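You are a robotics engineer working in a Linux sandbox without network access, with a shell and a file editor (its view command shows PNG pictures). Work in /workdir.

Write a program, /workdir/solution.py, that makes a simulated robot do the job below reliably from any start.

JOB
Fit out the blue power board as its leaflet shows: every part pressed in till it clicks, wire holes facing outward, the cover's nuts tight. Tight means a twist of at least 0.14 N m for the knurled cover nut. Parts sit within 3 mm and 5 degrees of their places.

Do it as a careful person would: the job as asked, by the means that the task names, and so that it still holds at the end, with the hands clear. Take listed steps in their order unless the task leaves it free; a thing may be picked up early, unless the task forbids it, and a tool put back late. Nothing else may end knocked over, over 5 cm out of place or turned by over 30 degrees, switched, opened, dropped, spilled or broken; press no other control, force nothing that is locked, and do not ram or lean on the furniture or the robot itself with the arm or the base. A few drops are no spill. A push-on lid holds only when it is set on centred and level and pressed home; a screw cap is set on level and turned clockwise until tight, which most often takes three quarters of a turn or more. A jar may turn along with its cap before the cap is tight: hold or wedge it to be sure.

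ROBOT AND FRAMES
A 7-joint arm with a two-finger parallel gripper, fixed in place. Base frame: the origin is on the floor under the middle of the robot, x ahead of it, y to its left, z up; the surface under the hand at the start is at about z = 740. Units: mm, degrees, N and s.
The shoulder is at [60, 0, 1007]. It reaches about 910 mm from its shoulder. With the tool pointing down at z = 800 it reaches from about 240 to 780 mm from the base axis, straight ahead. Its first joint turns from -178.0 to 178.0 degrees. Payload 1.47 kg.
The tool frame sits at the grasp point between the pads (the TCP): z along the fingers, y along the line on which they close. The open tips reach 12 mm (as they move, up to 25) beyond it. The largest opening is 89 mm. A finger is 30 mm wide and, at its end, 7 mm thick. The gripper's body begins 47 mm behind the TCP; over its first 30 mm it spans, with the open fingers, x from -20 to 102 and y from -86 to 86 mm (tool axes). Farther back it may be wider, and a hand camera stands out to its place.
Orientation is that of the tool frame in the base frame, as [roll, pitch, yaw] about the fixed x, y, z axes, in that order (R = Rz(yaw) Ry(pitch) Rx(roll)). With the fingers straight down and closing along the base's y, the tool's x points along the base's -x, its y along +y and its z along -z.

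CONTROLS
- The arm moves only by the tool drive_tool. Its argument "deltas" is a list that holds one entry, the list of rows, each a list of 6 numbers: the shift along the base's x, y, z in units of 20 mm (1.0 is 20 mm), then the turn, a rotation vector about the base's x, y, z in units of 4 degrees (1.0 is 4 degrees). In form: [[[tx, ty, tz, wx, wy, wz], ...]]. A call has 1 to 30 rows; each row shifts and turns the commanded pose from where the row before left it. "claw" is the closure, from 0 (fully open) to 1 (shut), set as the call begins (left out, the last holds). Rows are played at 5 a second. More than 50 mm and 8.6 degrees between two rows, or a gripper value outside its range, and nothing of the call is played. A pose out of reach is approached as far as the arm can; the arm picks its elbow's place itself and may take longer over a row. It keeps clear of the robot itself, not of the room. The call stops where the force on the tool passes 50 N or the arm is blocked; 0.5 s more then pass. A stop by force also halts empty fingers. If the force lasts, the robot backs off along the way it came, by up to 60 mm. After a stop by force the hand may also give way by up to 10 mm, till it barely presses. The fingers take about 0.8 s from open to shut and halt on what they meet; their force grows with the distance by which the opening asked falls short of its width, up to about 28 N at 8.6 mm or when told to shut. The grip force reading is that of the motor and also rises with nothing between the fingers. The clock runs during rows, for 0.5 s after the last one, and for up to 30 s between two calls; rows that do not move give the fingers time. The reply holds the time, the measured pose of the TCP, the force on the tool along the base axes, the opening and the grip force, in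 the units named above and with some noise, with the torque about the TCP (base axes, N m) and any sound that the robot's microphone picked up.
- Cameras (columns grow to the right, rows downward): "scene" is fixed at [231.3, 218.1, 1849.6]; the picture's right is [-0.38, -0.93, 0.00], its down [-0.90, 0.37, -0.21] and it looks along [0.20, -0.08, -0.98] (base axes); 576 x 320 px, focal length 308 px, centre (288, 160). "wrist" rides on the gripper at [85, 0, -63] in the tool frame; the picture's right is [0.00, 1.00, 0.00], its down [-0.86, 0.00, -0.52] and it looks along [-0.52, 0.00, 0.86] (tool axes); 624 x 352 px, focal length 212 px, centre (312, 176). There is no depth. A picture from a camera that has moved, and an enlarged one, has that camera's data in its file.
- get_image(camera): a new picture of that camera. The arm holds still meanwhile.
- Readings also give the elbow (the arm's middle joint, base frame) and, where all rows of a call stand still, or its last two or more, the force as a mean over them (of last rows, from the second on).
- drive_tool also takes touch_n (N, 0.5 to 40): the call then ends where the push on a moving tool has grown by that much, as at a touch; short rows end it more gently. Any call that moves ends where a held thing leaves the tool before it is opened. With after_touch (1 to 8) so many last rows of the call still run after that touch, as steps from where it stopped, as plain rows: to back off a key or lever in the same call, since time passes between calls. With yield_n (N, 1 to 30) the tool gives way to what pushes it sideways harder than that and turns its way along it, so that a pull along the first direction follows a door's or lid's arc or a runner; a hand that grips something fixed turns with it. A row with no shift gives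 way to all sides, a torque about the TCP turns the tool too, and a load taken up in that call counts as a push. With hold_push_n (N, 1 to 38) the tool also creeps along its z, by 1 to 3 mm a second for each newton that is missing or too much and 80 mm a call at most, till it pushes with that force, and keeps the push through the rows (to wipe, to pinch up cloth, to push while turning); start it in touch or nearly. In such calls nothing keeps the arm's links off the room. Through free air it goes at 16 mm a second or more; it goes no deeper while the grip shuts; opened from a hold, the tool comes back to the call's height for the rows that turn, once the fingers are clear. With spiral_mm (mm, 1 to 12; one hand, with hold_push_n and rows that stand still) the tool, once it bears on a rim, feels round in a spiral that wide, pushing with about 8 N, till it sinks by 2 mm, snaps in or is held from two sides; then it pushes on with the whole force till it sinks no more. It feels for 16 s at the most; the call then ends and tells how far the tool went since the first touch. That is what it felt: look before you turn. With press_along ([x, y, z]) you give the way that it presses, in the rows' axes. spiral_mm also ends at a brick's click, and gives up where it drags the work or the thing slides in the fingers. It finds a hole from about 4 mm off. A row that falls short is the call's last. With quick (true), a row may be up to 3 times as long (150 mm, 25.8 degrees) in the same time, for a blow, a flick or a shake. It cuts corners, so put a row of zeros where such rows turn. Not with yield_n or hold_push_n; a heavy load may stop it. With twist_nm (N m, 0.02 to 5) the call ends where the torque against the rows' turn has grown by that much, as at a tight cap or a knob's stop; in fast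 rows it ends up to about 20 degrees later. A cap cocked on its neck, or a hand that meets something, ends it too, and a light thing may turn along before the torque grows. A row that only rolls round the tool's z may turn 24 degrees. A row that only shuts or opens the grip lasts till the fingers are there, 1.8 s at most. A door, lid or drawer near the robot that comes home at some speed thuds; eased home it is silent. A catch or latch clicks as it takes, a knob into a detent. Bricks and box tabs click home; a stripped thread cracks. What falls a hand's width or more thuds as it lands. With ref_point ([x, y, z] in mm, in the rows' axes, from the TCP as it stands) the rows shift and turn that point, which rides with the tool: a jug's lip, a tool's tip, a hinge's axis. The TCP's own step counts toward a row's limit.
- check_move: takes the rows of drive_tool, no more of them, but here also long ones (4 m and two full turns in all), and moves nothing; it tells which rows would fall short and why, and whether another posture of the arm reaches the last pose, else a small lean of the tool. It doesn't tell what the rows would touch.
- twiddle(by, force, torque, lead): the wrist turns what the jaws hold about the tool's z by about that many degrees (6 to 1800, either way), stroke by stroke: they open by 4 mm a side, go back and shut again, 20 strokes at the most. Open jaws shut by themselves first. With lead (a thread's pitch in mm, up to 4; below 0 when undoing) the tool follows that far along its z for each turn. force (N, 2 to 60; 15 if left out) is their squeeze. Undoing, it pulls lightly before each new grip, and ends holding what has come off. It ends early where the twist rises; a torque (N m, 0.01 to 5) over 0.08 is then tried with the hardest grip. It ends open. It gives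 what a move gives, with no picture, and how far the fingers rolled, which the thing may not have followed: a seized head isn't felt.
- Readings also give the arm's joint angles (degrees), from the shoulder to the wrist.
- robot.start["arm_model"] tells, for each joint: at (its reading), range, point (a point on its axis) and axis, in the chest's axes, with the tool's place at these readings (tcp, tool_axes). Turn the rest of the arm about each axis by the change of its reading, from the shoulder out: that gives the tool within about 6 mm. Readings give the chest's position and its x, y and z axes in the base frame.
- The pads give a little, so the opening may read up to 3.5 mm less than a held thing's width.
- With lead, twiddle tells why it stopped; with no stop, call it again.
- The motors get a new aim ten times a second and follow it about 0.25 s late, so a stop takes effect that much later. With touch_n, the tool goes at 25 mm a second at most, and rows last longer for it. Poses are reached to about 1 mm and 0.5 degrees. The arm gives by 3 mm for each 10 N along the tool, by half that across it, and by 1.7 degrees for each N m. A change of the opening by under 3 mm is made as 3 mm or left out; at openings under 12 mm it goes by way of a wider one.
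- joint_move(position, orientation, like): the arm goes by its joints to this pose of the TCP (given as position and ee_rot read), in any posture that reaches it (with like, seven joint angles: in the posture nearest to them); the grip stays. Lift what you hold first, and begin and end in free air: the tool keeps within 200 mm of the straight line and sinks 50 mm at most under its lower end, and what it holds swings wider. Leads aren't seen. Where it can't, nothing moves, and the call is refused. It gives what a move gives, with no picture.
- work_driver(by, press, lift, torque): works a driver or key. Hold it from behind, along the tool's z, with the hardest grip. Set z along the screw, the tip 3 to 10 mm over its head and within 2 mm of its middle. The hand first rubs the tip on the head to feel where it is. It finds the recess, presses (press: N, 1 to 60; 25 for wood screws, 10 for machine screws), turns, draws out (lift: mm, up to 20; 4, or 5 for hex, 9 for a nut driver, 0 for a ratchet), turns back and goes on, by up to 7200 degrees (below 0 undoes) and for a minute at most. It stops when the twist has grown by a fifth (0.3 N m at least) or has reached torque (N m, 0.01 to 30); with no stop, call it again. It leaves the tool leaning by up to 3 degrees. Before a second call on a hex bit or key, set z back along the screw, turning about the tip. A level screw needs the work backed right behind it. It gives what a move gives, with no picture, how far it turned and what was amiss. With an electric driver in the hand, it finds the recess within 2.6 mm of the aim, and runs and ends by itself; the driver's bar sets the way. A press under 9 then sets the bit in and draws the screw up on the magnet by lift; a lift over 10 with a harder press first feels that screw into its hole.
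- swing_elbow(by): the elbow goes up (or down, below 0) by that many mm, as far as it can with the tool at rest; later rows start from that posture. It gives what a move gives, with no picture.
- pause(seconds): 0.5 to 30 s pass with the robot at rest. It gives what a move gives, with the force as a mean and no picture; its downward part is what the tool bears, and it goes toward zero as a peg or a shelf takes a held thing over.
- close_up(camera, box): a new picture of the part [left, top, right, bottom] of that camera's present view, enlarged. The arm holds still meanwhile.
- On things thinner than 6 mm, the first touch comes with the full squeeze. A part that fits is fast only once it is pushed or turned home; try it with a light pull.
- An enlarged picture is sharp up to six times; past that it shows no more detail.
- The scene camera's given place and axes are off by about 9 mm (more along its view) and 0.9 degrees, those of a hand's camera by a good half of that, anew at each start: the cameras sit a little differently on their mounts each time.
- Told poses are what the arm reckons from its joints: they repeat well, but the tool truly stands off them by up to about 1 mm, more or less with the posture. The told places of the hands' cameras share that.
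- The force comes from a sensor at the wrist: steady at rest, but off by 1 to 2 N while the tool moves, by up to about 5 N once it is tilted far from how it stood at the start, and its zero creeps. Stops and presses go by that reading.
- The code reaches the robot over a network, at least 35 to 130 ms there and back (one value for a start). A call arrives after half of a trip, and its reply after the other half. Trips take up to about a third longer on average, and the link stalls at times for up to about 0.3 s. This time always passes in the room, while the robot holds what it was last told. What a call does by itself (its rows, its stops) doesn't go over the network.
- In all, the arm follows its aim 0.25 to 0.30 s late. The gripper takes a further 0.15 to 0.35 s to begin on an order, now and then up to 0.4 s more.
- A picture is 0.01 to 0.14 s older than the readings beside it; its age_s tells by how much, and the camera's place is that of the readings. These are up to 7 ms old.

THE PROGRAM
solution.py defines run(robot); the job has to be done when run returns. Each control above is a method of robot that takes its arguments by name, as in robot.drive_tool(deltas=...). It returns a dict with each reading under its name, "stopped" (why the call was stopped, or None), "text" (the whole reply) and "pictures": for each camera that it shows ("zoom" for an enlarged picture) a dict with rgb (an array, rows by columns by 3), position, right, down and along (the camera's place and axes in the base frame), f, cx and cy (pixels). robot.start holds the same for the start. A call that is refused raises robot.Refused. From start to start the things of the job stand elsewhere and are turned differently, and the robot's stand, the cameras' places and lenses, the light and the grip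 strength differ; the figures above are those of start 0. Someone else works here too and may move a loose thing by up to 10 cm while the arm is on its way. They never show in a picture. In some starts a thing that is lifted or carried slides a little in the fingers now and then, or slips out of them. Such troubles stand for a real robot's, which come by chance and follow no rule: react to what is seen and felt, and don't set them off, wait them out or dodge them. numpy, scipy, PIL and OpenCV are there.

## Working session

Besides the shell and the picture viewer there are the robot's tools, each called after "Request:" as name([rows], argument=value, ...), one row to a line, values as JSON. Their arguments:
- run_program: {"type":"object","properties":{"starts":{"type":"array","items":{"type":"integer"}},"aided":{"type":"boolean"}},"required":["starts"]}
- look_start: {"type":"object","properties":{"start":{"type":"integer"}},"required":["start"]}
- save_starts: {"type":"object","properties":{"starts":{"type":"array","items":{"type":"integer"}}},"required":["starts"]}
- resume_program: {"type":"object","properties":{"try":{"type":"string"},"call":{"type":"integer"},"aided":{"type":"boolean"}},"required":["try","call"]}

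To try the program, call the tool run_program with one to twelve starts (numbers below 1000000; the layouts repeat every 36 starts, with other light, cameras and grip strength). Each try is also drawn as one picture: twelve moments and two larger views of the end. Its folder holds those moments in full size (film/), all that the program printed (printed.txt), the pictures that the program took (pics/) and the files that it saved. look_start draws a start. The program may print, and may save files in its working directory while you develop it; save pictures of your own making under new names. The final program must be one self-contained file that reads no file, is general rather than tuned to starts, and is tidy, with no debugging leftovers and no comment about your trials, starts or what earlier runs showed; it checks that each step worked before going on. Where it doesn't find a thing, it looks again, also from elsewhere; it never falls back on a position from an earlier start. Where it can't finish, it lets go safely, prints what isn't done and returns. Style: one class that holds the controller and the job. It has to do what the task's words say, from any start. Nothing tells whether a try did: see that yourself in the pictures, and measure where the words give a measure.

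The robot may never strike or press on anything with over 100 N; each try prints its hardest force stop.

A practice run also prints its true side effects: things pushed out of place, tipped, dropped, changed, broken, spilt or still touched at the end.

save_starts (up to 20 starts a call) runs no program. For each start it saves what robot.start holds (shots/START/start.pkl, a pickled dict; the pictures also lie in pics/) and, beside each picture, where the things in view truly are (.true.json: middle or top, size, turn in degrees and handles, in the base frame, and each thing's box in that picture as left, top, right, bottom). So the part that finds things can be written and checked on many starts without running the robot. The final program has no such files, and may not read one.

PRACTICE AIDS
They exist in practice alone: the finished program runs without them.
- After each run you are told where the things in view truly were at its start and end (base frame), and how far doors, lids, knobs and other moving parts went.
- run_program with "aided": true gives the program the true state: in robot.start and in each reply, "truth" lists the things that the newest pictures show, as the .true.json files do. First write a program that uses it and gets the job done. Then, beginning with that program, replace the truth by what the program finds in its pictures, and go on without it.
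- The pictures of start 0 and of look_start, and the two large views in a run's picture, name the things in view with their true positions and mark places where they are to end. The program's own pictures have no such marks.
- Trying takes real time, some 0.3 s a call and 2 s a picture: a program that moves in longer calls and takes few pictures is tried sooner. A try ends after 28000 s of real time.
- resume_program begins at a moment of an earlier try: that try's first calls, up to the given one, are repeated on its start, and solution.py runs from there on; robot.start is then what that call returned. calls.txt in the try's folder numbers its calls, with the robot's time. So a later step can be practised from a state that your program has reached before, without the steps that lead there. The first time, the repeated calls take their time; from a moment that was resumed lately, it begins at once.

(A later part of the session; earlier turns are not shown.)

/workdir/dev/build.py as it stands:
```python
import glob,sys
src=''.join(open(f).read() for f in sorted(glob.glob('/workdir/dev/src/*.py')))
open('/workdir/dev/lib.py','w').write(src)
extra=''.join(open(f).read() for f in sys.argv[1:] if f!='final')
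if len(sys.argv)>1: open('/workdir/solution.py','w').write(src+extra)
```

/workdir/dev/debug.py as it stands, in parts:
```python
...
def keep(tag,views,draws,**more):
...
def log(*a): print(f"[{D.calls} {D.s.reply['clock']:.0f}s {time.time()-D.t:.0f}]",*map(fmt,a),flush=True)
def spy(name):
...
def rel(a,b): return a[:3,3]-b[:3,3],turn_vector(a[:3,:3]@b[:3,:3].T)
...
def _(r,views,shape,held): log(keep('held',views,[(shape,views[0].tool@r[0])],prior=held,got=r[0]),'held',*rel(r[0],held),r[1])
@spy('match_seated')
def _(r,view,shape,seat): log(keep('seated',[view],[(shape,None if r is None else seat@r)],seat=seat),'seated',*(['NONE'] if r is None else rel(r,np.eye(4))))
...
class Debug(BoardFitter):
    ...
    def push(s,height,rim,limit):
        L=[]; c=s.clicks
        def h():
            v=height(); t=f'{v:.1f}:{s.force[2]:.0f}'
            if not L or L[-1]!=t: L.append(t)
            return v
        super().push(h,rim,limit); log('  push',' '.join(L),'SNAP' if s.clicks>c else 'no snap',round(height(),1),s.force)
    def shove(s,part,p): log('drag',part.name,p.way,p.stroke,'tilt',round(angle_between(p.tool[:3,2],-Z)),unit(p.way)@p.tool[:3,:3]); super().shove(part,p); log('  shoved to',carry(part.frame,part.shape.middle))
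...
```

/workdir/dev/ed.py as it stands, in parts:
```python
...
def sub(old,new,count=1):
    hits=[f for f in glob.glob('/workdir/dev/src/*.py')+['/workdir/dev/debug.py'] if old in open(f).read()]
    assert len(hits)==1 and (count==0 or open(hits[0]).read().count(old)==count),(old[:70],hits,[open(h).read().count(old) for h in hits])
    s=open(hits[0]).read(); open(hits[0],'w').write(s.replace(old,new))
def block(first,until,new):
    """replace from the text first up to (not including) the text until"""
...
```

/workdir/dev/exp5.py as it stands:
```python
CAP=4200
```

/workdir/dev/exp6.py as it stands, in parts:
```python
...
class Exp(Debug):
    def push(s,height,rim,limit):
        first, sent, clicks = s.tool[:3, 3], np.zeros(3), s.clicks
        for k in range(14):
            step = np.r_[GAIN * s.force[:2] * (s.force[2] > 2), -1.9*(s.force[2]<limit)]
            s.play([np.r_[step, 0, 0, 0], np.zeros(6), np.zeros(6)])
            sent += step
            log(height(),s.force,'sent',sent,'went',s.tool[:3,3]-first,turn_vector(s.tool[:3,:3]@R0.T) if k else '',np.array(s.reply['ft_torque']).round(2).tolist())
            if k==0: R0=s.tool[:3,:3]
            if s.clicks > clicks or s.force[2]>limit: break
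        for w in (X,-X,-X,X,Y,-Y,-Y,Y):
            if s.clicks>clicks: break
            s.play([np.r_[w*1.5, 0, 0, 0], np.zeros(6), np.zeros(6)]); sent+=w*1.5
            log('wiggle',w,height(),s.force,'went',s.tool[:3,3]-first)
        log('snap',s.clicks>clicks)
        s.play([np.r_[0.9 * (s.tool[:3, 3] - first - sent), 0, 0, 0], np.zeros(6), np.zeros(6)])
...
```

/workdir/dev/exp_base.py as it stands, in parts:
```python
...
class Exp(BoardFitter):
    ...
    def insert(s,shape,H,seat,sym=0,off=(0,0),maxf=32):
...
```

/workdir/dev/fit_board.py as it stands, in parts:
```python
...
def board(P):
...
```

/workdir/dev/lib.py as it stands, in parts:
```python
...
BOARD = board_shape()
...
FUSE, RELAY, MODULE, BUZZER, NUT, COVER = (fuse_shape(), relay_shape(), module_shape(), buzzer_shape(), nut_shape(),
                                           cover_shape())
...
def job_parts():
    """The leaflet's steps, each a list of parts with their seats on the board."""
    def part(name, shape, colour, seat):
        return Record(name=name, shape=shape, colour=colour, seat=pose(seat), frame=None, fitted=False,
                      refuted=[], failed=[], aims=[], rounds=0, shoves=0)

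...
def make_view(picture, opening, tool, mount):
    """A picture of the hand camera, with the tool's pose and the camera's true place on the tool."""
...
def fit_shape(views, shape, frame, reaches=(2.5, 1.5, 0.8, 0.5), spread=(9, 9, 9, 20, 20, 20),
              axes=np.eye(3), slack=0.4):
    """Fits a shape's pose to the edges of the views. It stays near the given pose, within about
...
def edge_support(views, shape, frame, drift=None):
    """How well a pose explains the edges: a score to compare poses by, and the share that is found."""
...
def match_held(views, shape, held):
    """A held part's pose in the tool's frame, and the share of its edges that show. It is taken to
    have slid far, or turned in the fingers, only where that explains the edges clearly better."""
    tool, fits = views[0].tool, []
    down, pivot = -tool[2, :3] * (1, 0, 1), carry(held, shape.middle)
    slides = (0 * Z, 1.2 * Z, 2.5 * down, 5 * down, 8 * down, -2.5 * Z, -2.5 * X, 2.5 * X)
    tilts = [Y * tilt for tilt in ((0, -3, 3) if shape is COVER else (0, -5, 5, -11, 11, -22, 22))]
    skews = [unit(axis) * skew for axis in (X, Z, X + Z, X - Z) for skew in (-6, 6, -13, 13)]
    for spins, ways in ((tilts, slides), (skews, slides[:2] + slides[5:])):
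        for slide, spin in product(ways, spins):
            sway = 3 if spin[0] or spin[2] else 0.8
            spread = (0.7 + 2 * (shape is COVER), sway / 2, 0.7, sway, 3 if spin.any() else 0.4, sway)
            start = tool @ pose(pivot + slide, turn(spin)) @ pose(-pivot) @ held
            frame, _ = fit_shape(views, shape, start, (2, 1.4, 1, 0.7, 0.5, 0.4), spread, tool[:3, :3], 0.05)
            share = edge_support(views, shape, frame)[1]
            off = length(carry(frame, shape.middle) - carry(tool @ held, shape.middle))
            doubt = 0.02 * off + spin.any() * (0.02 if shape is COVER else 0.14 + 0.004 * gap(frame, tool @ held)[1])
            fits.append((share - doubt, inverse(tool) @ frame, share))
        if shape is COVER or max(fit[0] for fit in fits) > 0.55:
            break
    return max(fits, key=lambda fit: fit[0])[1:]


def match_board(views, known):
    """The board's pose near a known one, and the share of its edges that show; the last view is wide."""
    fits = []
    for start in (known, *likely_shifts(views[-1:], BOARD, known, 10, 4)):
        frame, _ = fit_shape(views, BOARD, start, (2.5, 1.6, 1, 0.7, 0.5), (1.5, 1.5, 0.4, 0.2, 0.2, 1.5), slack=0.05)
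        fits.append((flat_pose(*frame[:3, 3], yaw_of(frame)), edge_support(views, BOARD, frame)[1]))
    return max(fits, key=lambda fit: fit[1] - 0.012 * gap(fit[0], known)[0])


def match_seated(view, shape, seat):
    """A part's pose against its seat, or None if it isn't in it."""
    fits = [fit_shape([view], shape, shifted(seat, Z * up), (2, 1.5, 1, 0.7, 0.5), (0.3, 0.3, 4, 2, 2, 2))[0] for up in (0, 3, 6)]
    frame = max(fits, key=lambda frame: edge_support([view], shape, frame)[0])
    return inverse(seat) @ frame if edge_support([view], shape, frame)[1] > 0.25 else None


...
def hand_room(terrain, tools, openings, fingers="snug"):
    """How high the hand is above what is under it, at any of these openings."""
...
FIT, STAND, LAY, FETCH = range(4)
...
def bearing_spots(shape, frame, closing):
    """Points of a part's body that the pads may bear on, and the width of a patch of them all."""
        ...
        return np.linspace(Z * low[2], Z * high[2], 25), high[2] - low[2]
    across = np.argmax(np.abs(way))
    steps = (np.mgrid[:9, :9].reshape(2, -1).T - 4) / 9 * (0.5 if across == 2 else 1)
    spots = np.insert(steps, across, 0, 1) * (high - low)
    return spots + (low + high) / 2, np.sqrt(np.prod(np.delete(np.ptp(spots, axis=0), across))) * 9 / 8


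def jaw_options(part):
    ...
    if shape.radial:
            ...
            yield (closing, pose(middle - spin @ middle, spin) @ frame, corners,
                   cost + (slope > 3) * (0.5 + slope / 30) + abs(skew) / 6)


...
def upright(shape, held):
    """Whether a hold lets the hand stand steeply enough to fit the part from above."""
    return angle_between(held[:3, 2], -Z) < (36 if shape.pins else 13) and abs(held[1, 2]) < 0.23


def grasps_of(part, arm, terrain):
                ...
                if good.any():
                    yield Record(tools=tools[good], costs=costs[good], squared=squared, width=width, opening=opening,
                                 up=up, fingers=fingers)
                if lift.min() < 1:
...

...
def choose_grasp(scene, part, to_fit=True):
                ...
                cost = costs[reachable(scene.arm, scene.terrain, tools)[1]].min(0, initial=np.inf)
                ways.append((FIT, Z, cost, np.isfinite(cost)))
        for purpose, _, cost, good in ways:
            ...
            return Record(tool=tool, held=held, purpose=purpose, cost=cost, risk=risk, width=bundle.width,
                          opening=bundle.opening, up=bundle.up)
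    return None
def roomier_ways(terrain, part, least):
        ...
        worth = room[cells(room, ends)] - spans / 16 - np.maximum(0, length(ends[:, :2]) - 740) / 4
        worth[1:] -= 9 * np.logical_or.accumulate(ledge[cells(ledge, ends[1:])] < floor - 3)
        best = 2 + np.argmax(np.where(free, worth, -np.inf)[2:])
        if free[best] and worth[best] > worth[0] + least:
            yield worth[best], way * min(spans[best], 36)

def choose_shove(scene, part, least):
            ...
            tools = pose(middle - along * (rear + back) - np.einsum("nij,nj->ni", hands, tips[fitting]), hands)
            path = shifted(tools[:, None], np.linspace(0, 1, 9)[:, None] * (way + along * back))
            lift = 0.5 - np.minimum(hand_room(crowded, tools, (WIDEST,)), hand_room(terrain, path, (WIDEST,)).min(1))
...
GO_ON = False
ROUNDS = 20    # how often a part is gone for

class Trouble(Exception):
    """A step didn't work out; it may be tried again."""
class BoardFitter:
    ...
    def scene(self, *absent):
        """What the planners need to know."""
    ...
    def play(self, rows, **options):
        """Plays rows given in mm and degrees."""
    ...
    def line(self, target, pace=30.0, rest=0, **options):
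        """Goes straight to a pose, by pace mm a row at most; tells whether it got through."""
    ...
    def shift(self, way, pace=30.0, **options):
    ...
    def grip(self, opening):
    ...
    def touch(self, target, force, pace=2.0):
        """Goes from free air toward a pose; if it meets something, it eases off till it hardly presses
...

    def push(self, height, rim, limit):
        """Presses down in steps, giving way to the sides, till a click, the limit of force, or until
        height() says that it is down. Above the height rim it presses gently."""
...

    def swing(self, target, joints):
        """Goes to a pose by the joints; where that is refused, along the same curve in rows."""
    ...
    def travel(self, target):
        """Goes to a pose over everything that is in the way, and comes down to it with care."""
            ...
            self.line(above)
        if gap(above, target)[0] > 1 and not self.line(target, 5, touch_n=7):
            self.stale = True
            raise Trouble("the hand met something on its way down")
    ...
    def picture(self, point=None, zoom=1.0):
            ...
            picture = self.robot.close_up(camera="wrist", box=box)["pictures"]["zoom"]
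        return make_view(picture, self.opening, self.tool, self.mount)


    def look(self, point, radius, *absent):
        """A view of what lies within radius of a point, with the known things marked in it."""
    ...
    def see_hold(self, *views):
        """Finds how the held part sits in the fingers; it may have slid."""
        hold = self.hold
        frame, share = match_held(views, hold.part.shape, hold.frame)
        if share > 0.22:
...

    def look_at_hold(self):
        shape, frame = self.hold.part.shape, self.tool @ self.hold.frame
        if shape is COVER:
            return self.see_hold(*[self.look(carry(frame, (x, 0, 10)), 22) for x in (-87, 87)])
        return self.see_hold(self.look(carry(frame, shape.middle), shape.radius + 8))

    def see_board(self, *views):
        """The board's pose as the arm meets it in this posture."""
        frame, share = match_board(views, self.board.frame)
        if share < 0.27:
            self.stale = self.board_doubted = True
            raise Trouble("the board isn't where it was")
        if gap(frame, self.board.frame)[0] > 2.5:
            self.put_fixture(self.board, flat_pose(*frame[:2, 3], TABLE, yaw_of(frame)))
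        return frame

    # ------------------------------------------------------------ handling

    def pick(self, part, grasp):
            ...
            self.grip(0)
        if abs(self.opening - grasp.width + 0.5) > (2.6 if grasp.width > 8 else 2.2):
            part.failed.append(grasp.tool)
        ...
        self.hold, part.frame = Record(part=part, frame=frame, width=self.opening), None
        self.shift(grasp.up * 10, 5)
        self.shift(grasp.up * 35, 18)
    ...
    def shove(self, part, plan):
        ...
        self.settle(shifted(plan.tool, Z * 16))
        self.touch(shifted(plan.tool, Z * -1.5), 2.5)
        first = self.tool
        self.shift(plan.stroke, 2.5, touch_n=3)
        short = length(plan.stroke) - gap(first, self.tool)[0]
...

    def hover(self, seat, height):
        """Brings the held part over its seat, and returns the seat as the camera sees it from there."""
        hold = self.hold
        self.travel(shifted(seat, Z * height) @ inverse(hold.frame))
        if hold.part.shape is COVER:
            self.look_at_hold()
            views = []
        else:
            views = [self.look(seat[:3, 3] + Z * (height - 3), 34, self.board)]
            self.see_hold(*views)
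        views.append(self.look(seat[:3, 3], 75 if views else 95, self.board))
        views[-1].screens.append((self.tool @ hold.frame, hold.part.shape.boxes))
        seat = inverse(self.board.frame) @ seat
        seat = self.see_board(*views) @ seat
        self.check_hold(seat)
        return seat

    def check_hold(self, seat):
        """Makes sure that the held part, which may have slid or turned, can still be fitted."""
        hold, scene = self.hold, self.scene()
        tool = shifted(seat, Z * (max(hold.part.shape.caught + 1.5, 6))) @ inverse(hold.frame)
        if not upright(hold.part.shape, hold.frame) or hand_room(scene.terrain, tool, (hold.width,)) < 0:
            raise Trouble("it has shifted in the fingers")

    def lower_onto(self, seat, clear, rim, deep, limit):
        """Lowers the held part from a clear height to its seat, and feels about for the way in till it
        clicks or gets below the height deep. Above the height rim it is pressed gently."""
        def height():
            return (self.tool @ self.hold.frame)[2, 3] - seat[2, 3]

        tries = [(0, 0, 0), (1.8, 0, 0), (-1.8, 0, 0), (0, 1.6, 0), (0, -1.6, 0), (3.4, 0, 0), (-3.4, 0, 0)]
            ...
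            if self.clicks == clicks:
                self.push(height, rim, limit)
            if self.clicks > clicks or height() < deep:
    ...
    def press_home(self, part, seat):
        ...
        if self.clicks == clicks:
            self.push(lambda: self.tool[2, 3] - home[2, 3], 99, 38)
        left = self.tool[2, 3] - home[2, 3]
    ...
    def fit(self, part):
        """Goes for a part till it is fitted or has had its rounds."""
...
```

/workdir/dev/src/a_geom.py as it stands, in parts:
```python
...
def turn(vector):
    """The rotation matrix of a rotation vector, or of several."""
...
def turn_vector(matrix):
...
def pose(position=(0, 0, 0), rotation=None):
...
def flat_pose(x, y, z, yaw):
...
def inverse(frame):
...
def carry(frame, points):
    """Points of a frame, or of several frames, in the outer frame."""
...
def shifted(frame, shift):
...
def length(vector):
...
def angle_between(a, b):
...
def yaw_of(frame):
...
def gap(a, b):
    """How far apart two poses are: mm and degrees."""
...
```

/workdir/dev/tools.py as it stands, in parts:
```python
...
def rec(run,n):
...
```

```bash
cd /workdir/runs; for r in 024_start14 024_start12; do awk '/== /{p=$0; sub(/.*== /,"",p)} /push/{s=$0; sub(/.*push/,"",s); print p, s}' $r/printed.txt | cut -c1-170; done; cd ../dev; ./lg.sh 024 | cut -c1-260
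```

```text
yellow fuse 2  6.3:3 6.3:10 6.2:14 no snap 6.1 [0.1 0.2 4.1]
yellow fuse 2  7.4:2 6.2:5 5.1:9 4.3:11 3.7:14 SNAP 1.7 [2.5 0.2 -1]
blue fuse 2  6.6:2 5.6:6 4.8:9 4.1:10 3.2:13 1.7:14 1.6:18 1.4:21 1.3:24 no snap 1.3 [-2.5 -0.6 6.1]
blue fuse 3  2.3:2 2.4:7 SNAP 1.1 [-0.4 0.1 1.4]
red fuse 1  7.4:2 7.4:7 7.4:11 7.0:14 no snap 7 [-0.8 -0.3 3.2]
red fuse 1  7.8:2 7.7:8 7.7:11 7.5:14 no snap 7.5 [-0.3 0 1.3]
red fuse 1  7.5:3 7.5:7 7.6:11 7.6:14 no snap 7.7 [0 -0.4 0.7]
red fuse 1  8.0:3 8.0:7 7.9:11 7.7:14 no snap 7.5 [0.1 0.2 1]
red fuse 1  7.9:3 8.0:7 7.9:11 7.6:14 no snap 7.7 [0.1 0 1.2]
red fuse 1  10.0:4 10.0:7 10.0:10 9.4:13 no snap 9.5 [-0.4 1.3 2.6]
red fuse 2  8.4:2 7.9:6 6.9:7 6.4:10 5.7:13 4.1:12 3.4:15 SNAP 0.4 [2.9 1.4 -0.4]
brown fuse 2  6.8:2 5.6:5 5.1:8 4.1:10 3.6:12 3.1:14 1.6:17 1.5:20 1.4:22 no snap 1.4 [0.8 -0.5 3.2]
brown fuse 3  2.2:2 2.1:6 SNAP 1.3 [-0.1 -0.8 1.1]
orange fuse 2  6.3:2 5.5:4 5.0:7 4.6:10 3.5:11 2.9:13 SNAP 0.8 [-0.3 1.1 3.3]
purple fuse 6  7.3:2 6.1:4 5.6:5 5.4:9 4.8:12 3.5:12 3.1:14 SNAP -0.3 [1.9 -0.2 0.4]
cover 1  0.3:3 0.2:7 no snap 0.2 [-1.3 -0.4 3.2]
left nut 1  12.5:3 8.9:3 7.9:0 4.7:-2 4.7:2 4.7:6 4.7:9 no snap 4.7 [0.5 -0.1 2.8]
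right nut 1  9.9:-0 9.1:-0 6.9:0 4.6:-0 4.5:3 4.5:8 no snap 4.5 [-0.2 -0.1 0.6]
black relay 2  9.5:1 8.3:2 7.3:4 5.8:5 5.2:7 4.9:9 3.9:11 3.4:14 3.2:16 SNAP 0.2 [1.1 2.7 0.4]
grey relay 2  7.9:3 7.3:5 6.0:6 5.7:7 5.0:10 4.3:12 3.9:14 SNAP 0.8 [1.4 1.7 0.1]
yellow relay 2  9.0:2 7.6:5 6.6:6 6.1:9 5.2:12 4.8:14 4.4:16 SNAP 0.6 [1.9 -1.4 2.7]
teal relay 3  8.9:2 8.1:4 6.5:6 5.8:8 5.3:10 4.8:12 3.9:16 SNAP 0.9 [0.7 0 0.7]
buzzer 3  4.8:4 4.8:7 4.8:12 4.7:17 4.1:19 SNAP -0.6 [2.4 1.9 -1.2]
module 3  7.4:1 6.5:3 5.5:7 4.9:10 4.2:12 3.3:15 SNAP 0.6 [1.1 -0 1.3]
6 pole terminal 3  2.0:2 1.8:6 1.7:10 1.4:14 SNAP 0.5 [0.8 0.1 1.4]
2 pole terminal 2  6.3:1 5.3:1 3.1:0 2.6:4 2.8:7 2.7:11 2.6:14 2.6:15 SNAP 1.4 [0.9 -0.3 1.1]
4 pole terminal 2  6.0:1 4.6:1 2.9:1 2.3:4 2.2:9 2.1:13 1.9:16 SNAP 1.1 [-0.6 -1.6 3]
3 pole terminal 2  5.3:0 4.5:0 2.6:1 2.4:6 2.4:10 2.3:14 SNAP 0.9 [0.6 -0.6 3]
5 pole terminal 2  6.8:3 3.7:0 2.2:2 2.2:6 2.1:10 2.0:16 SNAP 1.1 [3.2 2.2 -1.1]
purple fuse 2  6.9:2 6.1:5 5.4:8 4.2:10 4.0:16 3.9:19 3.9:25 no snap 3.9 [0.3 0.8 2.8]
purple fuse 3  4.5:3 4.3:7 4.0:11 4.0:15 3.9:18 3.7:22 3.6:27 3.7:31 3.6:35 3.6:37 3.6:41 no snap 4.2 [-2.2 0.9 6.6]
purple fuse 4  4.4:3 4.4:7 4.1:10 3.8:16 3.7:18 3.9:22 3.8:27 3.6:31 3.5:35 3.5:37 3.4:41 no snap 4 [-2.3 -0 6.6]
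purple fuse 5  4.4:3 4.3:7 4.2:11 3.8:16 3.7:19 SNAP 0.8 [-1 -0.4 3.9]
orange fuse 1  7.6:4 7.6:8 7.4:13 no snap 7.4 [-0.2 -0 1.2]
orange fuse 1  7.0:3 6.5:5 5.8:9 4.9:10 4.1:13 3.1:16 2.9:20 2.9:25 no snap 2.9 [1.9 -0.4 2.6]
orange fuse 2  3.0:3 2.8:7 SNAP 1.2 [-0.4 0.1 1.1]
brown fuse 2  7.4:2 5.9:5 5.6:8 4.9:10 3.8:12 3.5:15 3.4:20 3.3:25 no snap 3.3 [-1.1 -0.2 4]
brown fuse 3  4.1:3 4.4:7 4.1:11 4.0:15 3.9:19 3.8:21 3.5:25 3.5:29 3.4:33 3.3:37 3.4:41 no snap 4.1 [-2.2 -0.3 6.2]
brown fuse 4  4.2:3 4.3:7 4.2:11 4.0:15 3.6:17 3.5:21 3.5:25 3.4:29 3.3:33 3.4:37 3.3:39 SNAP 2.1 [-0.6 0 1.7]
red fuse 1  6.3:3 5.5:5 4.8:9 4.0:10 3.2:12 2.7:15 SNAP -0.9 [1.5 1.3 2.4]
blue fuse 5  7.0:2 5.8:4 5.6:8 4.9:10 3.4:12 3.0:15 3.0:20 2.9:25 no snap 3 [-1.9 -0.6 5.5]
blue fuse 6  4.4:2 4.3:7 4.0:10 4.1:14 4.0:18 4.0:20 3.7:23 3.6:28 3.5:30 3.6:35 3.6:38 3.6:40 no snap 4.1 [-2.9 0.1 6.4]
blue fuse 7  4.5:2 4.4:6 4.1:9 3.9:14 4.0:17 4.0:19 3.9:23 3.8:27 3.7:31 3.6:35 3.6:36 3.6:40 no snap 4.1 [-2.4 -0.6 5.9]
blue fuse 8  4.3:2 4.1:7 3.9:10 3.9:14 3.9:16 3.6:20 3.5:24 3.6:28 3.5:31 3.4:35 3.4:37 3.4:40 no snap 3.7 [-1.8 0.4 5.9]
blue fuse 9  4.3:3 4.3:6 4.2:10 3.9:13 3.8:17 4.0:19 3.9:23 3.9:27 3.8:31 3.8:35 3.7:38 3.7:40 no snap 3.8 [-1.9 -0.8 5.6]
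blue fuse 10  4.5:2 4.2:6 4.3:10 4.2:14 3.9:17 3.8:19 3.7:23 3.6:27 3.6:30 3.5:35 3.5:37 3.4:40 no snap 3.8 [-2.2 0.2 5.6]
blue fuse 11  4.3:3 4.3:7 4.2:10 3.9:14 3.8:18 3.8:20 3.7:24 3.6:28 3.6:31 3.5:35 3.4:37 3.4:40 no snap 3.8 [-1.3 -1.1 6]
blue fuse 12  4.0:2 3.8:6 3.6:10 3.4:14 SNAP 1.1 [-0.5 0 1.3]
yellow fuse 2  6.8:2 5.9:4 5.5:7 4.2:10 3.9:11 3.3:14 SNAP 0.1 [-0.6 -0.1 3.1]
cover 2  -0.1:4 -0.2:8 no snap -0.2 [-0.1 -2.1 3.7]
left nut 1  10.9:-0 8.6:-0 7.0:0 4.6:0 4.6:3 4.6:9 no snap 4.6 [-0.3 -0.2 0.4]
right nut 1  11.0:0 9.1:-0 6.9:0 5.8:0 4.5:3 4.5:7 4.5:11 no snap 4.5 [1.3 1.4 2.4]
black relay 1  12.8:3 12.8:9 12.7:14 no snap 12.9 [-0.9 -0 3.5]
black relay 1  9.9:3 8.4:6 7.6:7 6.7:12 6.2:14 5.3:18 SNAP 1.9 [0.2 0.2 4.2]
grey relay 1  9.3:3 7.8:5 7.1:6 6.7:9 5.4:13 5.0:16 SNAP 1.8 [-0.2 -0.4 1.5]
yellow relay 1  13.1:5 10.8:2 9.6:4 8.1:6 7.7:9 7.0:11 5.8:15 SNAP 3 [0.4 -0.8 3.6]
teal relay 2  10.3:3 8.2:2 7.2:5 6.0:6 5.3:10 4.9:11 4.1:15 1.9:12 SNAP 0 [1.8 -1.3 3.4]
buzzer 2  1.7:2 1.5:7 1.4:10 1.3:14 SNAP 0.4 [0.9 0.5 1.1]
module 1  7.0:1 5.9:3 5.2:6 4.7:9 3.6:11 3.2:13 2.8:15 SNAP -0.2 [0.3 0.2 1]
6 pole terminal 2  8.6:3 7.3:7 3.4:1 3.1:5 3.0:8 2.7:15 SNAP 1.2 [0.2 0.3 1]
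2 pole terminal 3  9.0:3 9.0:8 9.0:14 no snap 9 [-0.2 -0.3 1.1]
2 pole terminal 3  8.3:5 8.2:11 8.1:13 no snap 6.3 [-1.9 -1.8 -0.1]
2 pole terminal 3  9.2:3 9.2:8 9.1:13 9.1:18 no snap 9.2 [-0.8 0.2 3.3]
2 pole terminal 3  8.9:3 8.8:8 8.8:13 8.7:19 no snap 8.9 [-1 0 3.5]
2 pole terminal 3  9.1:3 9.1:8 9.1:13 no snap 9.1 [0.2 -0.1 0.9]
2 pole terminal 3  8.0:3 5.0:2 2.9:0 2.6:4 2.6:8 2.4:14 SNAP 1.4 [-1 0.8 1.3]
4 pole terminal 2  7.4:2 4.4:0 2.8:1 2.4:5 2.3:7 2.3:13 SNAP 1 [0.3 1.2 0.8]
3 pole terminal 1  1.7:3 1.5:8 1.5:12 SNAP 0.3 [-0.2 -0.6 1.1]
5 pole terminal 3  2.4:3 2.4:7 2.3:12 2.1:15 SNAP 0.8 [-0.8 -0.5 3.2]
#### /workdir/runs/024_start12
 <x001 >
78 purple fuse: L11 F9 REF.. {it hasn't clicked home}. {it hasn't clicked home}*
260 orange fuse: F10..*
347 brown fuse: L16 F9.. {it hasn't clicked home}*
502 red fuse: F5*
550 blue fuse: L35 D L37 D L37 {the jaws didn't get it} L17 F9.. {it hasn't clicked home}. {it hasn't clicked home}. {it hasn't clicked home}. {it hasn't clicked home}. {it hasn't clicked home}. {it hasn't clicked home}*
933 yellow fuse: L16 F6*
1024 cover: F1 {it slipped out of the fingers} <x078 new [[cover [676 147 740]]]> F1.
1137 left nut: F2.ttTT
1204 right nut: F2.ttTT
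1274 black relay: F4.*
1339 grey relay: F4*
1380 yellow relay: F6*
1431 teal relay: S6 F1*
1517 buzzer: S6 F2*
1604 module: F1*
1655 6 pole terminal: L10 F5*
1743 2 pole terminal: F10 {it slipped out of the fingers} <x147 new [[2 pole terminal [415 -90 748]]]> L10 F4.....*
1964 4 pole terminal: F8 {the board isn't where it was} <x168 > F5*
2104 3 pole terminal: F5*
2148 5 pole terminal: F8 {the jaws didn't get it} L10 F6* {The board is fitted out.} ('2257', '3376', '3776')
#### /workdir/runs/024_start14
 <x001 >
76 yellow fuse: L14 F6.*
174 blue fuse: L13 F10.*
287 red fuse: F10...... {it slipped out of the fingers} <x033 new [[orange fuse [774 -271 742]] [red fuse [475 91 772]] [cover [673 105 740]]]> F3*
509 brown fuse: L12 F8.*
628 orange fuse: L12 F10*
720 purple fuse: L36 D L42 D L42 {the jaws didn't get it} L39 D L34 F6*
901 cover: F1.
945 left nut: F2.ttTT
1016 right nut: F2.ttTT
1090 black relay: S8 F1*
1187 grey relay: S9 F1*
1282 yellow relay: S8 REF F1*
1376 teal relay: L10 F4 F1*
1505 buzzer: S5 S7 F2*
1623 module: F4 {the jaws didn't get it} S5 F1*
1747 6 pole terminal: F8 {the jaws didn't get it} L10 F6*
1871 2 pole terminal: L11 F4*
1958 4 pole terminal: L10 F5*
2055 3 pole terminal: L10 F7 REF*
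2143 5 pole terminal: L10 F5* {The board is fitted out.} ('2226', '3408', '3688')
#### /workdir/runs/024_start27
 <x001 >
69 purple fuse: NOGRASP D F8 {the jaws didn't get it} NOGRASP D NOGRASP NOGRASP NOGRASP NOGRASP D NOGRASP NOGRASP NOGRASP NOGRASP D NOGRASP NOGRASP NOGRASP NOGRASP D NOGRASP NOGRASP NOGRASP NOGRASP D L41 {the jaws didn't get it} NOGRASP D F11 REF*
312 orange fuse: L41 D L36 D L15 F9*
434 brown fuse: F11*
484 red fuse: L14 L13 F10.*
632 blue fuse: L12 F9.*
747 yellow fuse: F6*
797 cover: F1.
832 left nut: F4.ttTT
907 right nut: F2.ttTT
971 black relay: F3*
1024 grey relay: F3.*
1081 yellow relay: L10 F3*
1169 teal relay: F6 REF....... {it doesn't go in} F1*
1371 buzzer: S5 F3 F2*
1498 module: F1*
1548 6 pole terminal: F3 {the jaws didn't get it} F6 {the jaws didn't get it} F7 {the jaws didn't get it} F9 {the jaws didn't get it} L11 F6*
1743 2 pole terminal: F9 REF {it slipped out of the fingers} <x157 new [[2 pole terminal [656 -111 748]]]> F5*
1863 4 pole terminal: F5*
1909 3 pole terminal: F7*
1960 5 pole terminal: L10 F5* {The board is fitted out.} ('2049', '3253', '3557')
#### /workdir/runs/024_start3
 <x001 >
81 purple fuse: F10..*
155 orange fuse: L13 F8... F1*
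326 brown fuse: L14 F9.*
442 red fuse: L14 F9 F9.*
598 blue fuse: L12 F9.*
711 yellow fuse: F6*
764 cover: F1.
807 left nut: F2.ttTT
876 right nut: F2.ttTT
940 black relay: F4 REF.*
1006 grey relay: L10 F3 REF*
1092 yellow relay: L10 F3 REF*
1183 teal relay: F3*
1229 buzzer: S5 F2*
1319 module: F1*
1373 6 pole terminal: {it isn't where it was seen} <x125 new [[6 pole terminal [359 -355 748]]]> F6*
1472 2 pole terminal: F4*
1517 4 pole terminal: L10 F5*
1610 3 pole terminal: F6*
1650 5 pole terminal: F7* {The board is fitted out.} ('1704', '2758', '3225')
```

```bash
cd /workdir/dev; cat > /tmp/e.py <<'E'
import sys; sys.path.insert(0,'/workdir/dev')
from ed import *
block('''    def push(self, height, rim, limit):
        """Presses''','''    def swing(''','''    def push(self, height, rim, limit, firm):
        """Presses down in steps till a click, the limit of force, or until height() says that it is down;
        above the height rim it presses gently. It gives way to the sides, takes back the share firm of
        the arm's own drift under the load, and rocks a part that sticks."""
        first, sent, clicks, rocked = self.tool[:3, 3], np.zeros(3), self.clicks, 0
        for _ in range(32):
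            rocked += self.force[2] > 18.5
            wanted = first + turn(Z * 100 * rocked)[:, 0] * min(0.6 * rocked, 1.6)
            aside = 0.2 * self.force * (self.force[2] > 2) + firm * (wanted - self.tool[:3, 3]) * (self.force[2] > 4)
            step = np.r_[aside[:2], -1.9 * (self.force[2] < limit)]
            self.play([np.r_[step, 0, 0, 0], np.zeros(6), np.zeros(6)])
            sent += step
            spent = self.force[2] > (limit if height() < rim else min(limit, 13)) and not 0 < rocked < limit / 4
            if self.clicks > clicks or height() < -2.5 or spent:
                break
        self.play([np.r_[0.9 * (self.tool[:3, 3] - first - sent), 0, 0, 0], np.zeros(6), np.zeros(6)])

''')
sub('self.push(height, rim, limit)','self.push(height, rim, limit, 0.4)')
sub('home[2, 3], 99, 38)','home[2, 3], 99, 36, 0.9)')
sub('''    def push(s,height,rim,limit):
        L=[]; c=s.clicks
        def h():
            v=height(); t=f'{v:.1f}:{s.force[2]:.0f}'
''','''    def push(s,height,rim,limit,firm):
        L=[]; c=s.clicks; p0=s.tool[:3,3]
        def h():
            v=height(); t=f'{v:.1f}:{s.force[2]:.0f}'+(f'({s.tool[0,3]-p0[0]:.1f},{s.tool[1,3]-p0[1]:.1f})' if s.force[2]>12 else '')
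''')
sub('super().push(h,rim,limit);','super().push(h,rim,limit,firm);')
E
python3 /tmp/e.py; grep -n "== \(purple\|brown\|blue\) fuse" ../runs/024_start12/printed.txt; ls ../runs/024_start12/*.pkl | head -80 | xargs -n1 basename | tr '\n' ' '; sed -n '165,176p' ../runs/024_start12/calls.txt | cut -c1-200
```

```text
7:[78 111s 199] == purple fuse 1
18:[115 164s 263] == purple fuse 2
32:[165 244s 360] == purple fuse 3
40:[196 284s 396] == purple fuse 4
48:[230 327s 435] == purple fuse 5
76:[347 477s 589] == brown fuse 1
87:[386 532s 632] == brown fuse 2
100:[440 607s 705] == brown fuse 3
108:[475 651s 742] == brown fuse 4
127:[550 752s 832] == blue fuse 1
134:[569 782s 854] == blue fuse 2
141:[588 810s 875] == blue fuse 3
149:[614 845s 899] == blue fuse 4
160:[652 900s 943] == blue fuse 5
173:[704 971s 1024] == blue fuse 6
181:[742 1018s 1088] == blue fuse 7
189:[773 1058s 1140] == blue fuse 8
197:[808 1101s 1183] == blue fuse 9
205:[840 1142s 1228] == blue fuse 10
213:[875 1186s 1275] == blue fuse 11
221:[908 1227s 1320] == blue fuse 12
s0078.pkl s0115.pkl s0165.pkl s0196.pkl s0230.pkl s0260.pkl s0320.pkl s0347.pkl s0386.pkl s0440.pkl s0475.pkl s0502.pkl s0550.pkl s0569.pkl s0588.pkl s0614.pkl s0652.pkl s0704.pkl s0742.pkl s0773.pkl s0808.pkl s0840.pkl s0875.pkl s0908.pkl s0933.pkl s0971.pkl s1024.pkl s1051.pkl s1137.pkl s1204.pkl s1274.pkl s1339.pkl s1380.pkl s1431.pkl s1469.pkl s1517.pkl s1560.pkl s1604.pkl s1655.pkl s1696.pkl s1743.pkl s1768.pkl s1847.pkl s1964.pkl s2006.pkl s2104.pkl s2148.pkl s2173.pkl s2210.pkl x001_survey.pkl x002_insp.pkl x003_last.pkl x004_held.pkl x005_held.pkl x006_insp.pkl x007_last.pkl x008_held.pkl x009_held.pkl x010_board.pkl x011_insp.pkl x012_seated.pkl x013_insp.pkl x014_seated.pkl x015_insp.pkl x016_insp.pkl x017_last.pkl x018_held.pkl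 x019_held.pkl x020_board.pkl x021_held.pkl x022_insp.pkl x023_insp.pkl x024_last.pkl x025_held.pkl x026_held.pkl x027_insp.pkl x028_last.pkl x029_held.pkl x030_held.pkl x031_board.pkl 165 245.0 s drive_tool
166 247.2 s drive_tool
167 248.6 s joint_move
168 248.7 s close_up
169 250.2 s joint_move
170 250.3 s close_up
171 252.6 s joint_move
172 252.7 s close_up
173 255.8 s drive_tool
174 257.9 s joint_move
175 259.5 s drive_tool
176 260.7 s drive_tool
```

```bash
cd /workdir/dev; cat > /tmp/e.py <<'E'
import sys; sys.path.insert(0,'/workdir/dev')
from ed import *
# skewed grasps
sub('abs(skew) / 6)','abs(skew) / 3.5)')
sub('''    across = np.argmax(np.abs(way))
    steps''','''    across = np.argmax(np.abs(way))
    if shape is MODULE and across == 1:
        low, high = shape.boxes[0]
    steps''')
sub('''    """Whether a hold lets the hand stand steeply enough to fit the part from above."""
    return angle_between(held[:3, 2], -Z) < (36 if shape.pins else 13) and abs(held[1, 2]) < 0.23
''','''    """Whether a hold is square, and lets the hand stand steeply enough to fit the part from above."""
    square = abs(held[1, 2]) < 0.08 and (shape.radial or np.abs(held[1, :2]).max() > 0.993)
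    return square and angle_between(held[:3, 2], -Z) < (36 if shape.pins else 13)
''')
sub('''                    yield Record(tools=tools[good], costs=costs[good], squared=squared, width=width, opening=opening,
                                 up=up, fingers=fingers)''','''                    yield Record(tools=tools[good], costs=costs[good], squared=squared, width=width,
                                 span=np.ptp(reach), opening=opening, up=up, fingers=fingers)''')
sub('''                ways.append((FIT, Z, cost, np.isfinite(cost)))''','''                ways.append((FIT, Z, cost + gap(bundle.squared, part.frame)[1] / 3, np.isfinite(cost)))''')
sub('''                          opening=bundle.opening, up=bundle.up)''','''                          span=bundle.span, opening=bundle.opening, up=bundle.up)''')
block('''        if abs(self.opening - grasp.width + 0.5) >''','''        self.shift(grasp.up * 10, 5)''','''        if not grasp.width - (3.1 if grasp.width > 8 else 2.7) < self.opening < max(grasp.span + 1, grasp.width + 2.1):
            part.failed.append(grasp.tool)
            self.grip(grasp.opening)
            self.shift(grasp.up * 40)
            raise Trouble("the jaws didn't get it")
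        squared = self.opening < grasp.width + 0.3 * (grasp.span - grasp.width)
        frame = inverse(self.tool) @ (target @ grasp.held if squared else part.frame)
        body = part.shape.body.mean(0)
        frame[1, 3] += (carry(grasp.held, body) - carry(frame, body))[1]
        self.hold, part.frame = Record(part=part, frame=frame, width=self.opening, share=0, seat=None), None
''')
block('''        frame, share = match_held(views''','''    def look_at_hold''','''        frame, hold.share = match_held(views, hold.part.shape, hold.frame)
        if hold.share > 0.22:
            hold.frame = frame
        for view in views:
            view.screens.append((view.tool @ hold.frame, hold.part.shape.boxes))

''')
sub('''            return self.see_hold(*[self.look(carry(frame, (x, 0, 10)), 22) for x in (-87, 87)])
        return self.see_hold(self.look(carry(frame, shape.middle), shape.radius + 8))''','''            self.see_hold(*[self.look(carry(frame, (x, 0, 10)), 22) for x in (-87, 87)])
        else:
            self.see_hold(self.look(carry(frame, shape.middle), shape.radius + 8))''')
block('''    for spins, ways in ((tilts''','''def match_board''','''    plain = 0
    for spins, ways in ((tilts, slides), (skews, slides[:2] + slides[5:])):
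        for spin, slide in product(spins, ways):
            sway = 3 if spin[0] or spin[2] else 0.8
            spread = (0.7 + 2 * (shape is COVER), sway / 2, 0.7, sway, 3 if spin.any() else 0.4, sway)
            start = tool @ pose(pivot + slide, turn(spin)) @ pose(-pivot) @ held
            frame, _ = fit_shape(views, shape, start, (2, 1.4, 1, 0.7, 0.5, 0.4), spread, tool[:3, :3], 0.05)
            share = edge_support(views, shape, frame)[1]
            doubt = 0.02 * length(carry(frame, shape.middle) - carry(tool @ held, shape.middle))
            if not spin.any():
                plain = max(plain, share)
            else:
                doubt += 0.02 if shape is COVER else 0.24 * plain + 0.003 * gap(frame, tool @ held)[1]
            fits.append((share - doubt, inverse(tool) @ frame, share))
        if shape is COVER or max(fit[0] for fit in fits) > 0.55:
            break
    return max(fits, key=lambda fit: fit[0])[1:]


''')
# hover
sub('''        if gap(above, target)[0] > 1 and not self.line(target, 5, touch_n=7):
            self.stale = True''','''        if gap(above, target)[0] > 1:
            self.come_down(target)

    def come_down(self, target):
        if not self.line(target, 5, touch_n=7):
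            self.stale = True''')
block('''    def see_board(self''','''    # ------------------------------------------------------------ handling''','''    def see_board(self, *views):
        """The board's pose as the arm meets it in this posture."""
        frame, share = match_board(views, self.board.frame)
        self.board_doubted = share < 0.27 or gap(frame, self.board.frame)[0] > 2.5
        if share < 0.27:
            raise Trouble("the board isn't where it was")
        return frame

''')
block('''    def hover(self''','''    def lower_onto(''','''    def hover(self, seat, height):
        """Brings the held part over its seat, and returns the seat as the camera sees it from there."""
        hold, on_board = self.hold, inverse(self.board.frame) @ seat
        hold.seat = seat
        self.travel(shifted(seat, Z * (height + 45)) @ inverse(hold.frame))
        wide = self.look(seat[:3, 3], 105, self.board)
        wide.screens.append((self.tool @ hold.frame, hold.part.shape.boxes))
        seat = self.see_board(wide) @ on_board
        self.come_down(shifted(seat, Z * height) @ inverse(hold.frame))
        if hold.part.shape is COVER:
            self.look_at_hold()
            near = self.look(seat[:3, 3], 95, self.board)
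            near.screens.append((self.tool @ hold.frame, COVER.boxes))
        else:
            near = self.look(seat[:3, 3] + Z * (height - 3), 38, self.board)
            self.see_hold(near)
        self.check_hold()
        return sharpen_board([near, wide], seat @ inverse(on_board)) @ on_board

    def check_hold(self):
        """Makes sure that the held part, which may have slid or turned, can still be fitted."""
        hold, shape = self.hold, self.hold.part.shape
        tool = shifted(hold.seat, Z * max(shape.caught + 1.5, 6)) @ inverse(hold.frame)
        if not upright(shape, hold.frame) or hand_room(self.scene().terrain, tool, (hold.width,)) < 0:
            raise Trouble("it has shifted in the fingers")
        if hold.share < 0.42 and shape is not COVER and hold.part.doubts < 2:
            hold.part.doubts += 1
            raise Trouble("it isn't clear how it sits in the fingers")

''')
sub('''            self.check_hold(seat)''','''            self.check_hold()''')
sub('rounds=0, shoves=0)','rounds=0, shoves=0, doubts=0)')
sub('''def match_seated(''','''def sharpen_board(views, frame):
    """The board's pose as the first view has it, near a pose that the others bear out."""
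    frame, drift = fit_shape(views, BOARD, frame, (1.6, 1, 0.7, 0.5), (1, 1, 0.4, 0.2, 0.2, 1), slack=0.25)
    return flat_pose(*(frame[:3, 3] + drift[0]), yaw_of(frame))


def match_seated(''')
# shove
sub('''        worth[1:] -= 9 * np''','''        worth[1:] -= 5 * np''')
sub('''        best = 2 + np.argmax(np.where(free, worth, -np.inf)[2:])
        if free[best] and worth[best] > worth[0] + least:
            yield worth[best], way * min(spans[best], 36)''','''        best = 3 + np.argmax(np.where(free, worth, -np.inf)[3:])
        if free[best] and worth[best] > worth[0] + least:
            yield worth[best], way * min(spans[best], 70)
            if spans[best] > 44:
                yield worth[best] - 4, way * 36''')
sub('np.linspace(0, 1, 9)[:, None] * (way + along * back)','np.linspace(0, 1, 15)[:, None] * (way + along * back)')
sub('''        self.touch(shifted(plan.tool, Z * -1.5), 2.5)
        first = self.tool
        self.shift(plan.stroke, 2.5, touch_n=3)''','''        if not self.touch(shifted(plan.tool, Z * -1.5), 2.5):
            self.play(np.zeros((3, 6)))
            if self.force[2] > 0.5:
                self.shift(Z * (0.5 + 0.3 * self.force[2]))
        first = self.tool
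        self.shift(plan.stroke, 2.5, touch_n=3.5)''')
sub('ROUNDS = 20 ','ROUNDS = 30 ')
sub('''        return make_view(picture, self.opening, self.tool, self.mount)


''','''        return make_view(picture, self.opening, self.tool, self.mount)

''')
sub('''@spy('match_seated')''','''@spy('sharpen_board')
def _(r,views,frame): log(keep('sharp',views,[(BOARD,r)],prior=frame),'sharp',*rel(r,frame),edge_support(views[:1],BOARD,r)[1])
@spy('match_seated')''')
E
python3 /tmp/e.py; python3 build.py; grep -n "def likely_shifts" -A22 src/*.py | cut -c1-170; grep -n "def edge_support" -A16 src/*.py | cut -c1-170;  grep -n "def fit_fixture" -A16 src/*.py | cut -c1-170; grep -h "held" ../runs/024*/printed.txt | awk '{print $NF}' | sort -n | awk '{a[NR]=$1} END{for(i=0;i<=20;i++) printf "%s ", a[int(1+(NR-1)*i/20)]; print NR}'
```

```text
src/g_world.py:67:def likely_shifts(views, shape, frame, radius, count):
src/g_world.py-68-    """Tries all level shifts of a pose up to radius, and returns the poses that meet the most edges."""
src/g_world.py-69-    line = np.linspace(-radius, radius, 29)
src/g_world.py-70-    shifts, total = np.stack(np.meshgrid(line, line, [0.0], indexing="ij"), -1).reshape(-1, 3), 0
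src/g_world.py-71-    for view in views:
src/g_world.py-72-        index, points, _ = seen_edges(shape, carry(inverse(frame), view.camera[:3, 3]))
src/g_world.py-73-        points = carry(frame, points)
src/g_world.py-74-        good = np.flatnonzero(in_sight(view, points))
src/g_world.py-75-        good = good[::len(good) // 400 + 1]
src/g_world.py-76-        pixels, depth = project(view, points[good] + shifts[:, None])
src/g_world.py-77-        way = unit(project(view, points[good] + shape.tangent[index[good]] @ frame[:3, :3].T)[0] - project(view, points[good])[0])
src/g_world.py-78-        ridge, direction = ridges(view)
src/g_world.py-79-        blur = max(0.7, 0.5 * (line[1] - line[0]) * view.f / np.median(depth)) if len(good) else 1
src/g_world.py-80-        field = np.dstack([ridge * np.cos(direction), ridge * np.sin(direction)])
src/g_world.py-81-        field = sample(cv2.GaussianBlur(field, (0, 0), blur), pixels)
src/g_world.py-82-        total = total + np.sum(field * np.c_[way[:, 1] ** 2 - way[:, 0] ** 2, -2 * way[:, 0] * way[:, 1]], (1, 2))
src/g_world.py-83-    total = total.reshape(len(line), -1)
src/g_world.py-84-    tops = np.where(total >= ndimage.maximum_filter(total, 3), total, -np.inf).ravel()
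src/g_world.py-85-    return shifted(frame, shifts[np.argsort(-tops)[:count]])
src/g_world.py-86-
src/g_world.py-87-
src/g_world.py-88-def fit_fixture(views, shape, frame, radius=14, spread=FLAT):
src/g_world.py-89-    """Fits the board or a tray near a pose: the best pose, and the share of its edges that show."""
src/e_search.py:101:def edge_support(views, shape, frame, drift=None):
src/e_search.py-102-    """How well a pose explains the edges: a score to compare poses by, and the share that is found."""
src/e_search.py-103-    score, hit, whole = 0.0, 0.0, 1e-6
src/e_search.py-104-    for k, view in enumerate(views):
src/e_search.py-105-        found = find_edges(view, shape, frame if drift is None else shifted(frame, drift[k]), 0.7)
src/e_search.py-106-        match = found.strength * np.exp(-(found.offset / np.maximum(0.45, 1.2 * found.pixel)) ** 2)
src/e_search.py-107-        worth = edge_worth(shape, found.index, found.contour)
src/e_search.py-108-        hit, whole = hit + worth @ match, whole + worth.sum()
src/e_search.py-109-        if view.screens:
src/e_search.py-110-            match = np.where(sample(view.explained, project(view, found.points)[0]), np.minimum(match, 0.45), match)
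src/e_search.py-111-        score += worth @ (match - 0.3)
src/e_search.py-112-    return score / len(views), hit / whole
src/e_search.py-113-
src/e_search.py-114-
src/e_search.py-115-def silhouette(view, hulls, frame):
src/e_search.py-116-    mask = np.zeros(view.bare.shape, np.uint8)
src/e_search.py-117-    for hull in hulls:
src/g_world.py:88:def fit_fixture(views, shape, frame, radius=14, spread=FLAT):
src/g_world.py-89-    """Fits the board or a tray near a pose: the best pose, and the share of its edges that show."""
src/g_world.py-90-    fits = [fit_shape(views, shape, start, (2, 1.5, 1.2, 1, 0.7, 0.5), spread, slack=0.7)
src/g_world.py-91-            for start in [frame, *likely_shifts(views, shape, frame, radius, 4)]]
src/g_world.py-92-    frame, drift = max(fits, key=lambda fit: edge_support(views, shape, *fit)[0])
src/g_world.py-93-    return frame, edge_support(views, shape, frame, drift)[1]
src/g_world.py-94-
src/g_world.py-95-
src/g_world.py-96-def find_fixture(views, filled, cell, shape):
src/g_world.py-97-    """The pose of the board or of a tray, or None; filled is the map of what isn't bare table."""
src/g_world.py-98-    best, least = None, 0.3
src/g_world.py-99-    for contrast, guess in rectangles(filled, cell, shape.size, 4):
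src/g_world.py-100-        near = views_of(views, guess[:3, 3], 4, -30)
src/g_world.py-101-        for yaw in (0, 180) * bool(near and contrast > 0.6):
src/g_world.py-102-            rough, _ = fit_shape(near, shape.plate, guess @ flat_pose(0, 0, 0, yaw), (8, 6, 4, 3, 2), FLAT)
src/g_world.py-103-            frame, share = fit_fixture(near, shape, rough, 10)
src/g_world.py-104-            if share > least:
0.21 0.35 0.55 0.62 0.65 0.66 0.67 0.68 0.69 0.7 0.71 0.72 0.73 0.74 0.76 0.76 0.78 0.79 0.81 0.83 848.7] 294
```

```bash
cd /workdir/dev; export OMP_NUM_THREADS=1 OPENBLAS_NUM_THREADS=1; cat > /tmp/h.py <<'E'
import sys; sys.path.insert(0,'/workdir/dev')
from tools import *
P={p.name:p for s in job_parts() for p in s}
for run in sys.argv[1:]:
  for f in sorted(glob.glob(f'/workdir/runs/{run}/x*_held.pkl')):
    n=int(os.path.basename(f)[1:4]); d=rec(run,n); p=P[d.part]; t=time.time()
    old=edge_support(d.views,p.shape,d.views[0].tool@d.got)[1]
    fr,sh=match_held(d.views,p.shape,d.prior); g=gap(fr,d.got)
    if g[0]>.8 or g[1]>2 or sh<.45 and p.shape is not COVER: print(run,n,d.part,'old %.2f new %.2f'%(old,sh),np.round(g,1),turn_vector(fr[:3,:3]@d.prior[:3,:3].T).round(0),'up',upright(p.shape,d.prior),upright(p.shape,fr),'%.1fs'%(time.time()-t),flush=True)
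E
(python3 /tmp/h.py 024_start12 024_start14 > /tmp/h1.txt &  python3 /tmp/h.py 024_start27 024_start3 > /tmp/h2.txt; wait); cat /tmp/h1.txt /tmp/h2.txt
```

```text
024_start12 73 yellow fuse old 0.54 new 0.60 [2.7 0.1] [-0.  0.  0.] up True True 0.6s
024_start12 109 yellow relay old 0.21 new 0.61 [3.  4.2] [-4.  0.  2.] up True True 0.7s
024_start12 146 2 pole terminal old 0.55 new 0.76 [0.1 4.2] [1. 0. 4.] up True True 0.7s
024_start14 11 yellow fuse old 0.67 new 0.69 [3.  2.4] [ 0. -0. -0.] up True True 0.3s
024_start14 24 red fuse old 0.35 new 0.51 [0.7 6.9] [ 7.  2. -1.] up True False 0.7s
024_start14 25 red fuse old 0.31 new 0.46 [0.6 6.9] [ 5.  1. -5.] up True False 0.7s
024_start14 27 red fuse old 0.33 new 0.51 [0.9 6.8] [ 7.  2. -1.] up True False 0.7s
024_start14 28 red fuse old 0.36 new 0.36 [0. 0.] [-0.  0. -0.] up True True 0.7s
024_start14 29 red fuse old 0.33 new 0.63 [2.  7.1] [ 5.  2. -5.] up True False 0.7s
024_start14 30 red fuse old 0.37 new 0.67 [2.1 6.3] [ 4. -1. -4.] up True False 0.7s
024_start14 31 red fuse old 0.41 new 0.45 [3.6 0.1] [-0.  0.  0.] up True True 0.7s
024_start14 37 red fuse old 0.43 new 0.58 [0.2 5.3] [ 0. -5. -0.] up True True 0.6s
024_start14 173 2 pole terminal old 0.52 new 0.67 [0.1 3.1] [2. 0. 2.] up True True 0.6s
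024_start27 22 orange fuse old 0.57 new 0.84 [4.2 5.9] [-0. -2.  5.] up False False 0.6s
024_start27 36 red fuse old 0.65 new 0.73 [3.3 0. ] [-0.  0.  0.] up False False 0.3s
024_start27 82 black relay old 0.67 new 0.69 [0.8 0.2] [ 0. -0. -0.] up True True 0.3s
024_start27 102 teal relay old 0.22 new 0.50 [2.  8.8] [-7. -0.  6.] up True False 0.7s
024_start27 103 teal relay old 0.30 new 0.48 [ 2.5 12.2] [-9. -0.  8.] up True False 0.7s
024_start27 105 teal relay old 0.33 new 0.47 [1.1 7.2] [-5. -3.  5.] up True False 0.7s
024_start27 106 teal relay old 0.31 new 0.49 [1.1 7.2] [-5. -3.  5.] up True False 0.7s
024_start27 107 teal relay old 0.30 new 0.47 [1.  6.9] [-4. -3.  4.] up True False 0.8s
024_start27 108 teal relay old 0.30 new 0.47 [1.2 7.1] [-5. -4.  4.] up True False 0.7s
024_start27 109 teal relay old 0.32 new 0.47 [1.  6.8] [-4. -3.  4.] up True False 0.7s
024_start27 110 teal relay old 0.34 new 0.47 [1.1 6.6] [-4. -3.  4.] up True False 0.7s
024_start27 111 teal relay old 0.34 new 0.48 [1.2 6.8] [-4. -4.  4.] up True False 0.7s
024_start27 112 teal relay old 0.34 new 0.55 [0.8 5.3] [-4. -2.  3.] up True False 0.7s
024_start27 151 6 pole terminal old 0.67 new 0.71 [2.3 0.3] [-0.  0. -0.] up True True 0.3s
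024_start27 156 2 pole terminal old 0.29 new 0.41 [5.2 6.2] [ 1. -1. -6.] up True True 0.7s
024_start27 160 2 pole terminal old 0.72 new 0.70 [0.8 0.1] [ 0. -0.  0.] up True True 0.3s
024_start27 179 5 pole terminal old 0.66 new 0.69 [1.4 0.1] [-0.  0.  0.] up True True 0.3s
024_start3 4 purple fuse old 0.36 new 0.60 [ 3.  13.1] [-13.  -1.   1.] up True False 0.7s
024_start3 5 purple fuse old 0.44 new 0.44 [0. 0.] [-0. -0.  0.] up True True 0.7s
024_start3 7 purple fuse old 0.49 new 0.65 [0.4 4.1] [-4. -1. -0.] up True True 0.7s
024_start3 22 orange fuse old 0.57 new 0.74 [0.9 3.5] [-4. -0.  1.] up True True 0.7s
024_start3 23 orange fuse old 0.55 new 0.68 [0.5 3.7] [-4. -0.  1.] up True True 0.6s
024_start3 41 red fuse old 0.77 new 0.78 [0.9 0.1] [-0. -0. -0.] up True True 0.3s
```

```bash
cd /workdir/dev; echo "CAP=5200" > exp5.py; python3 build.py debug.py exp5.py; python3 -c "import sys; sys.path.insert(0,'/workdir'); import solution"; cp -r src src_026
```

```text
(no output)
```

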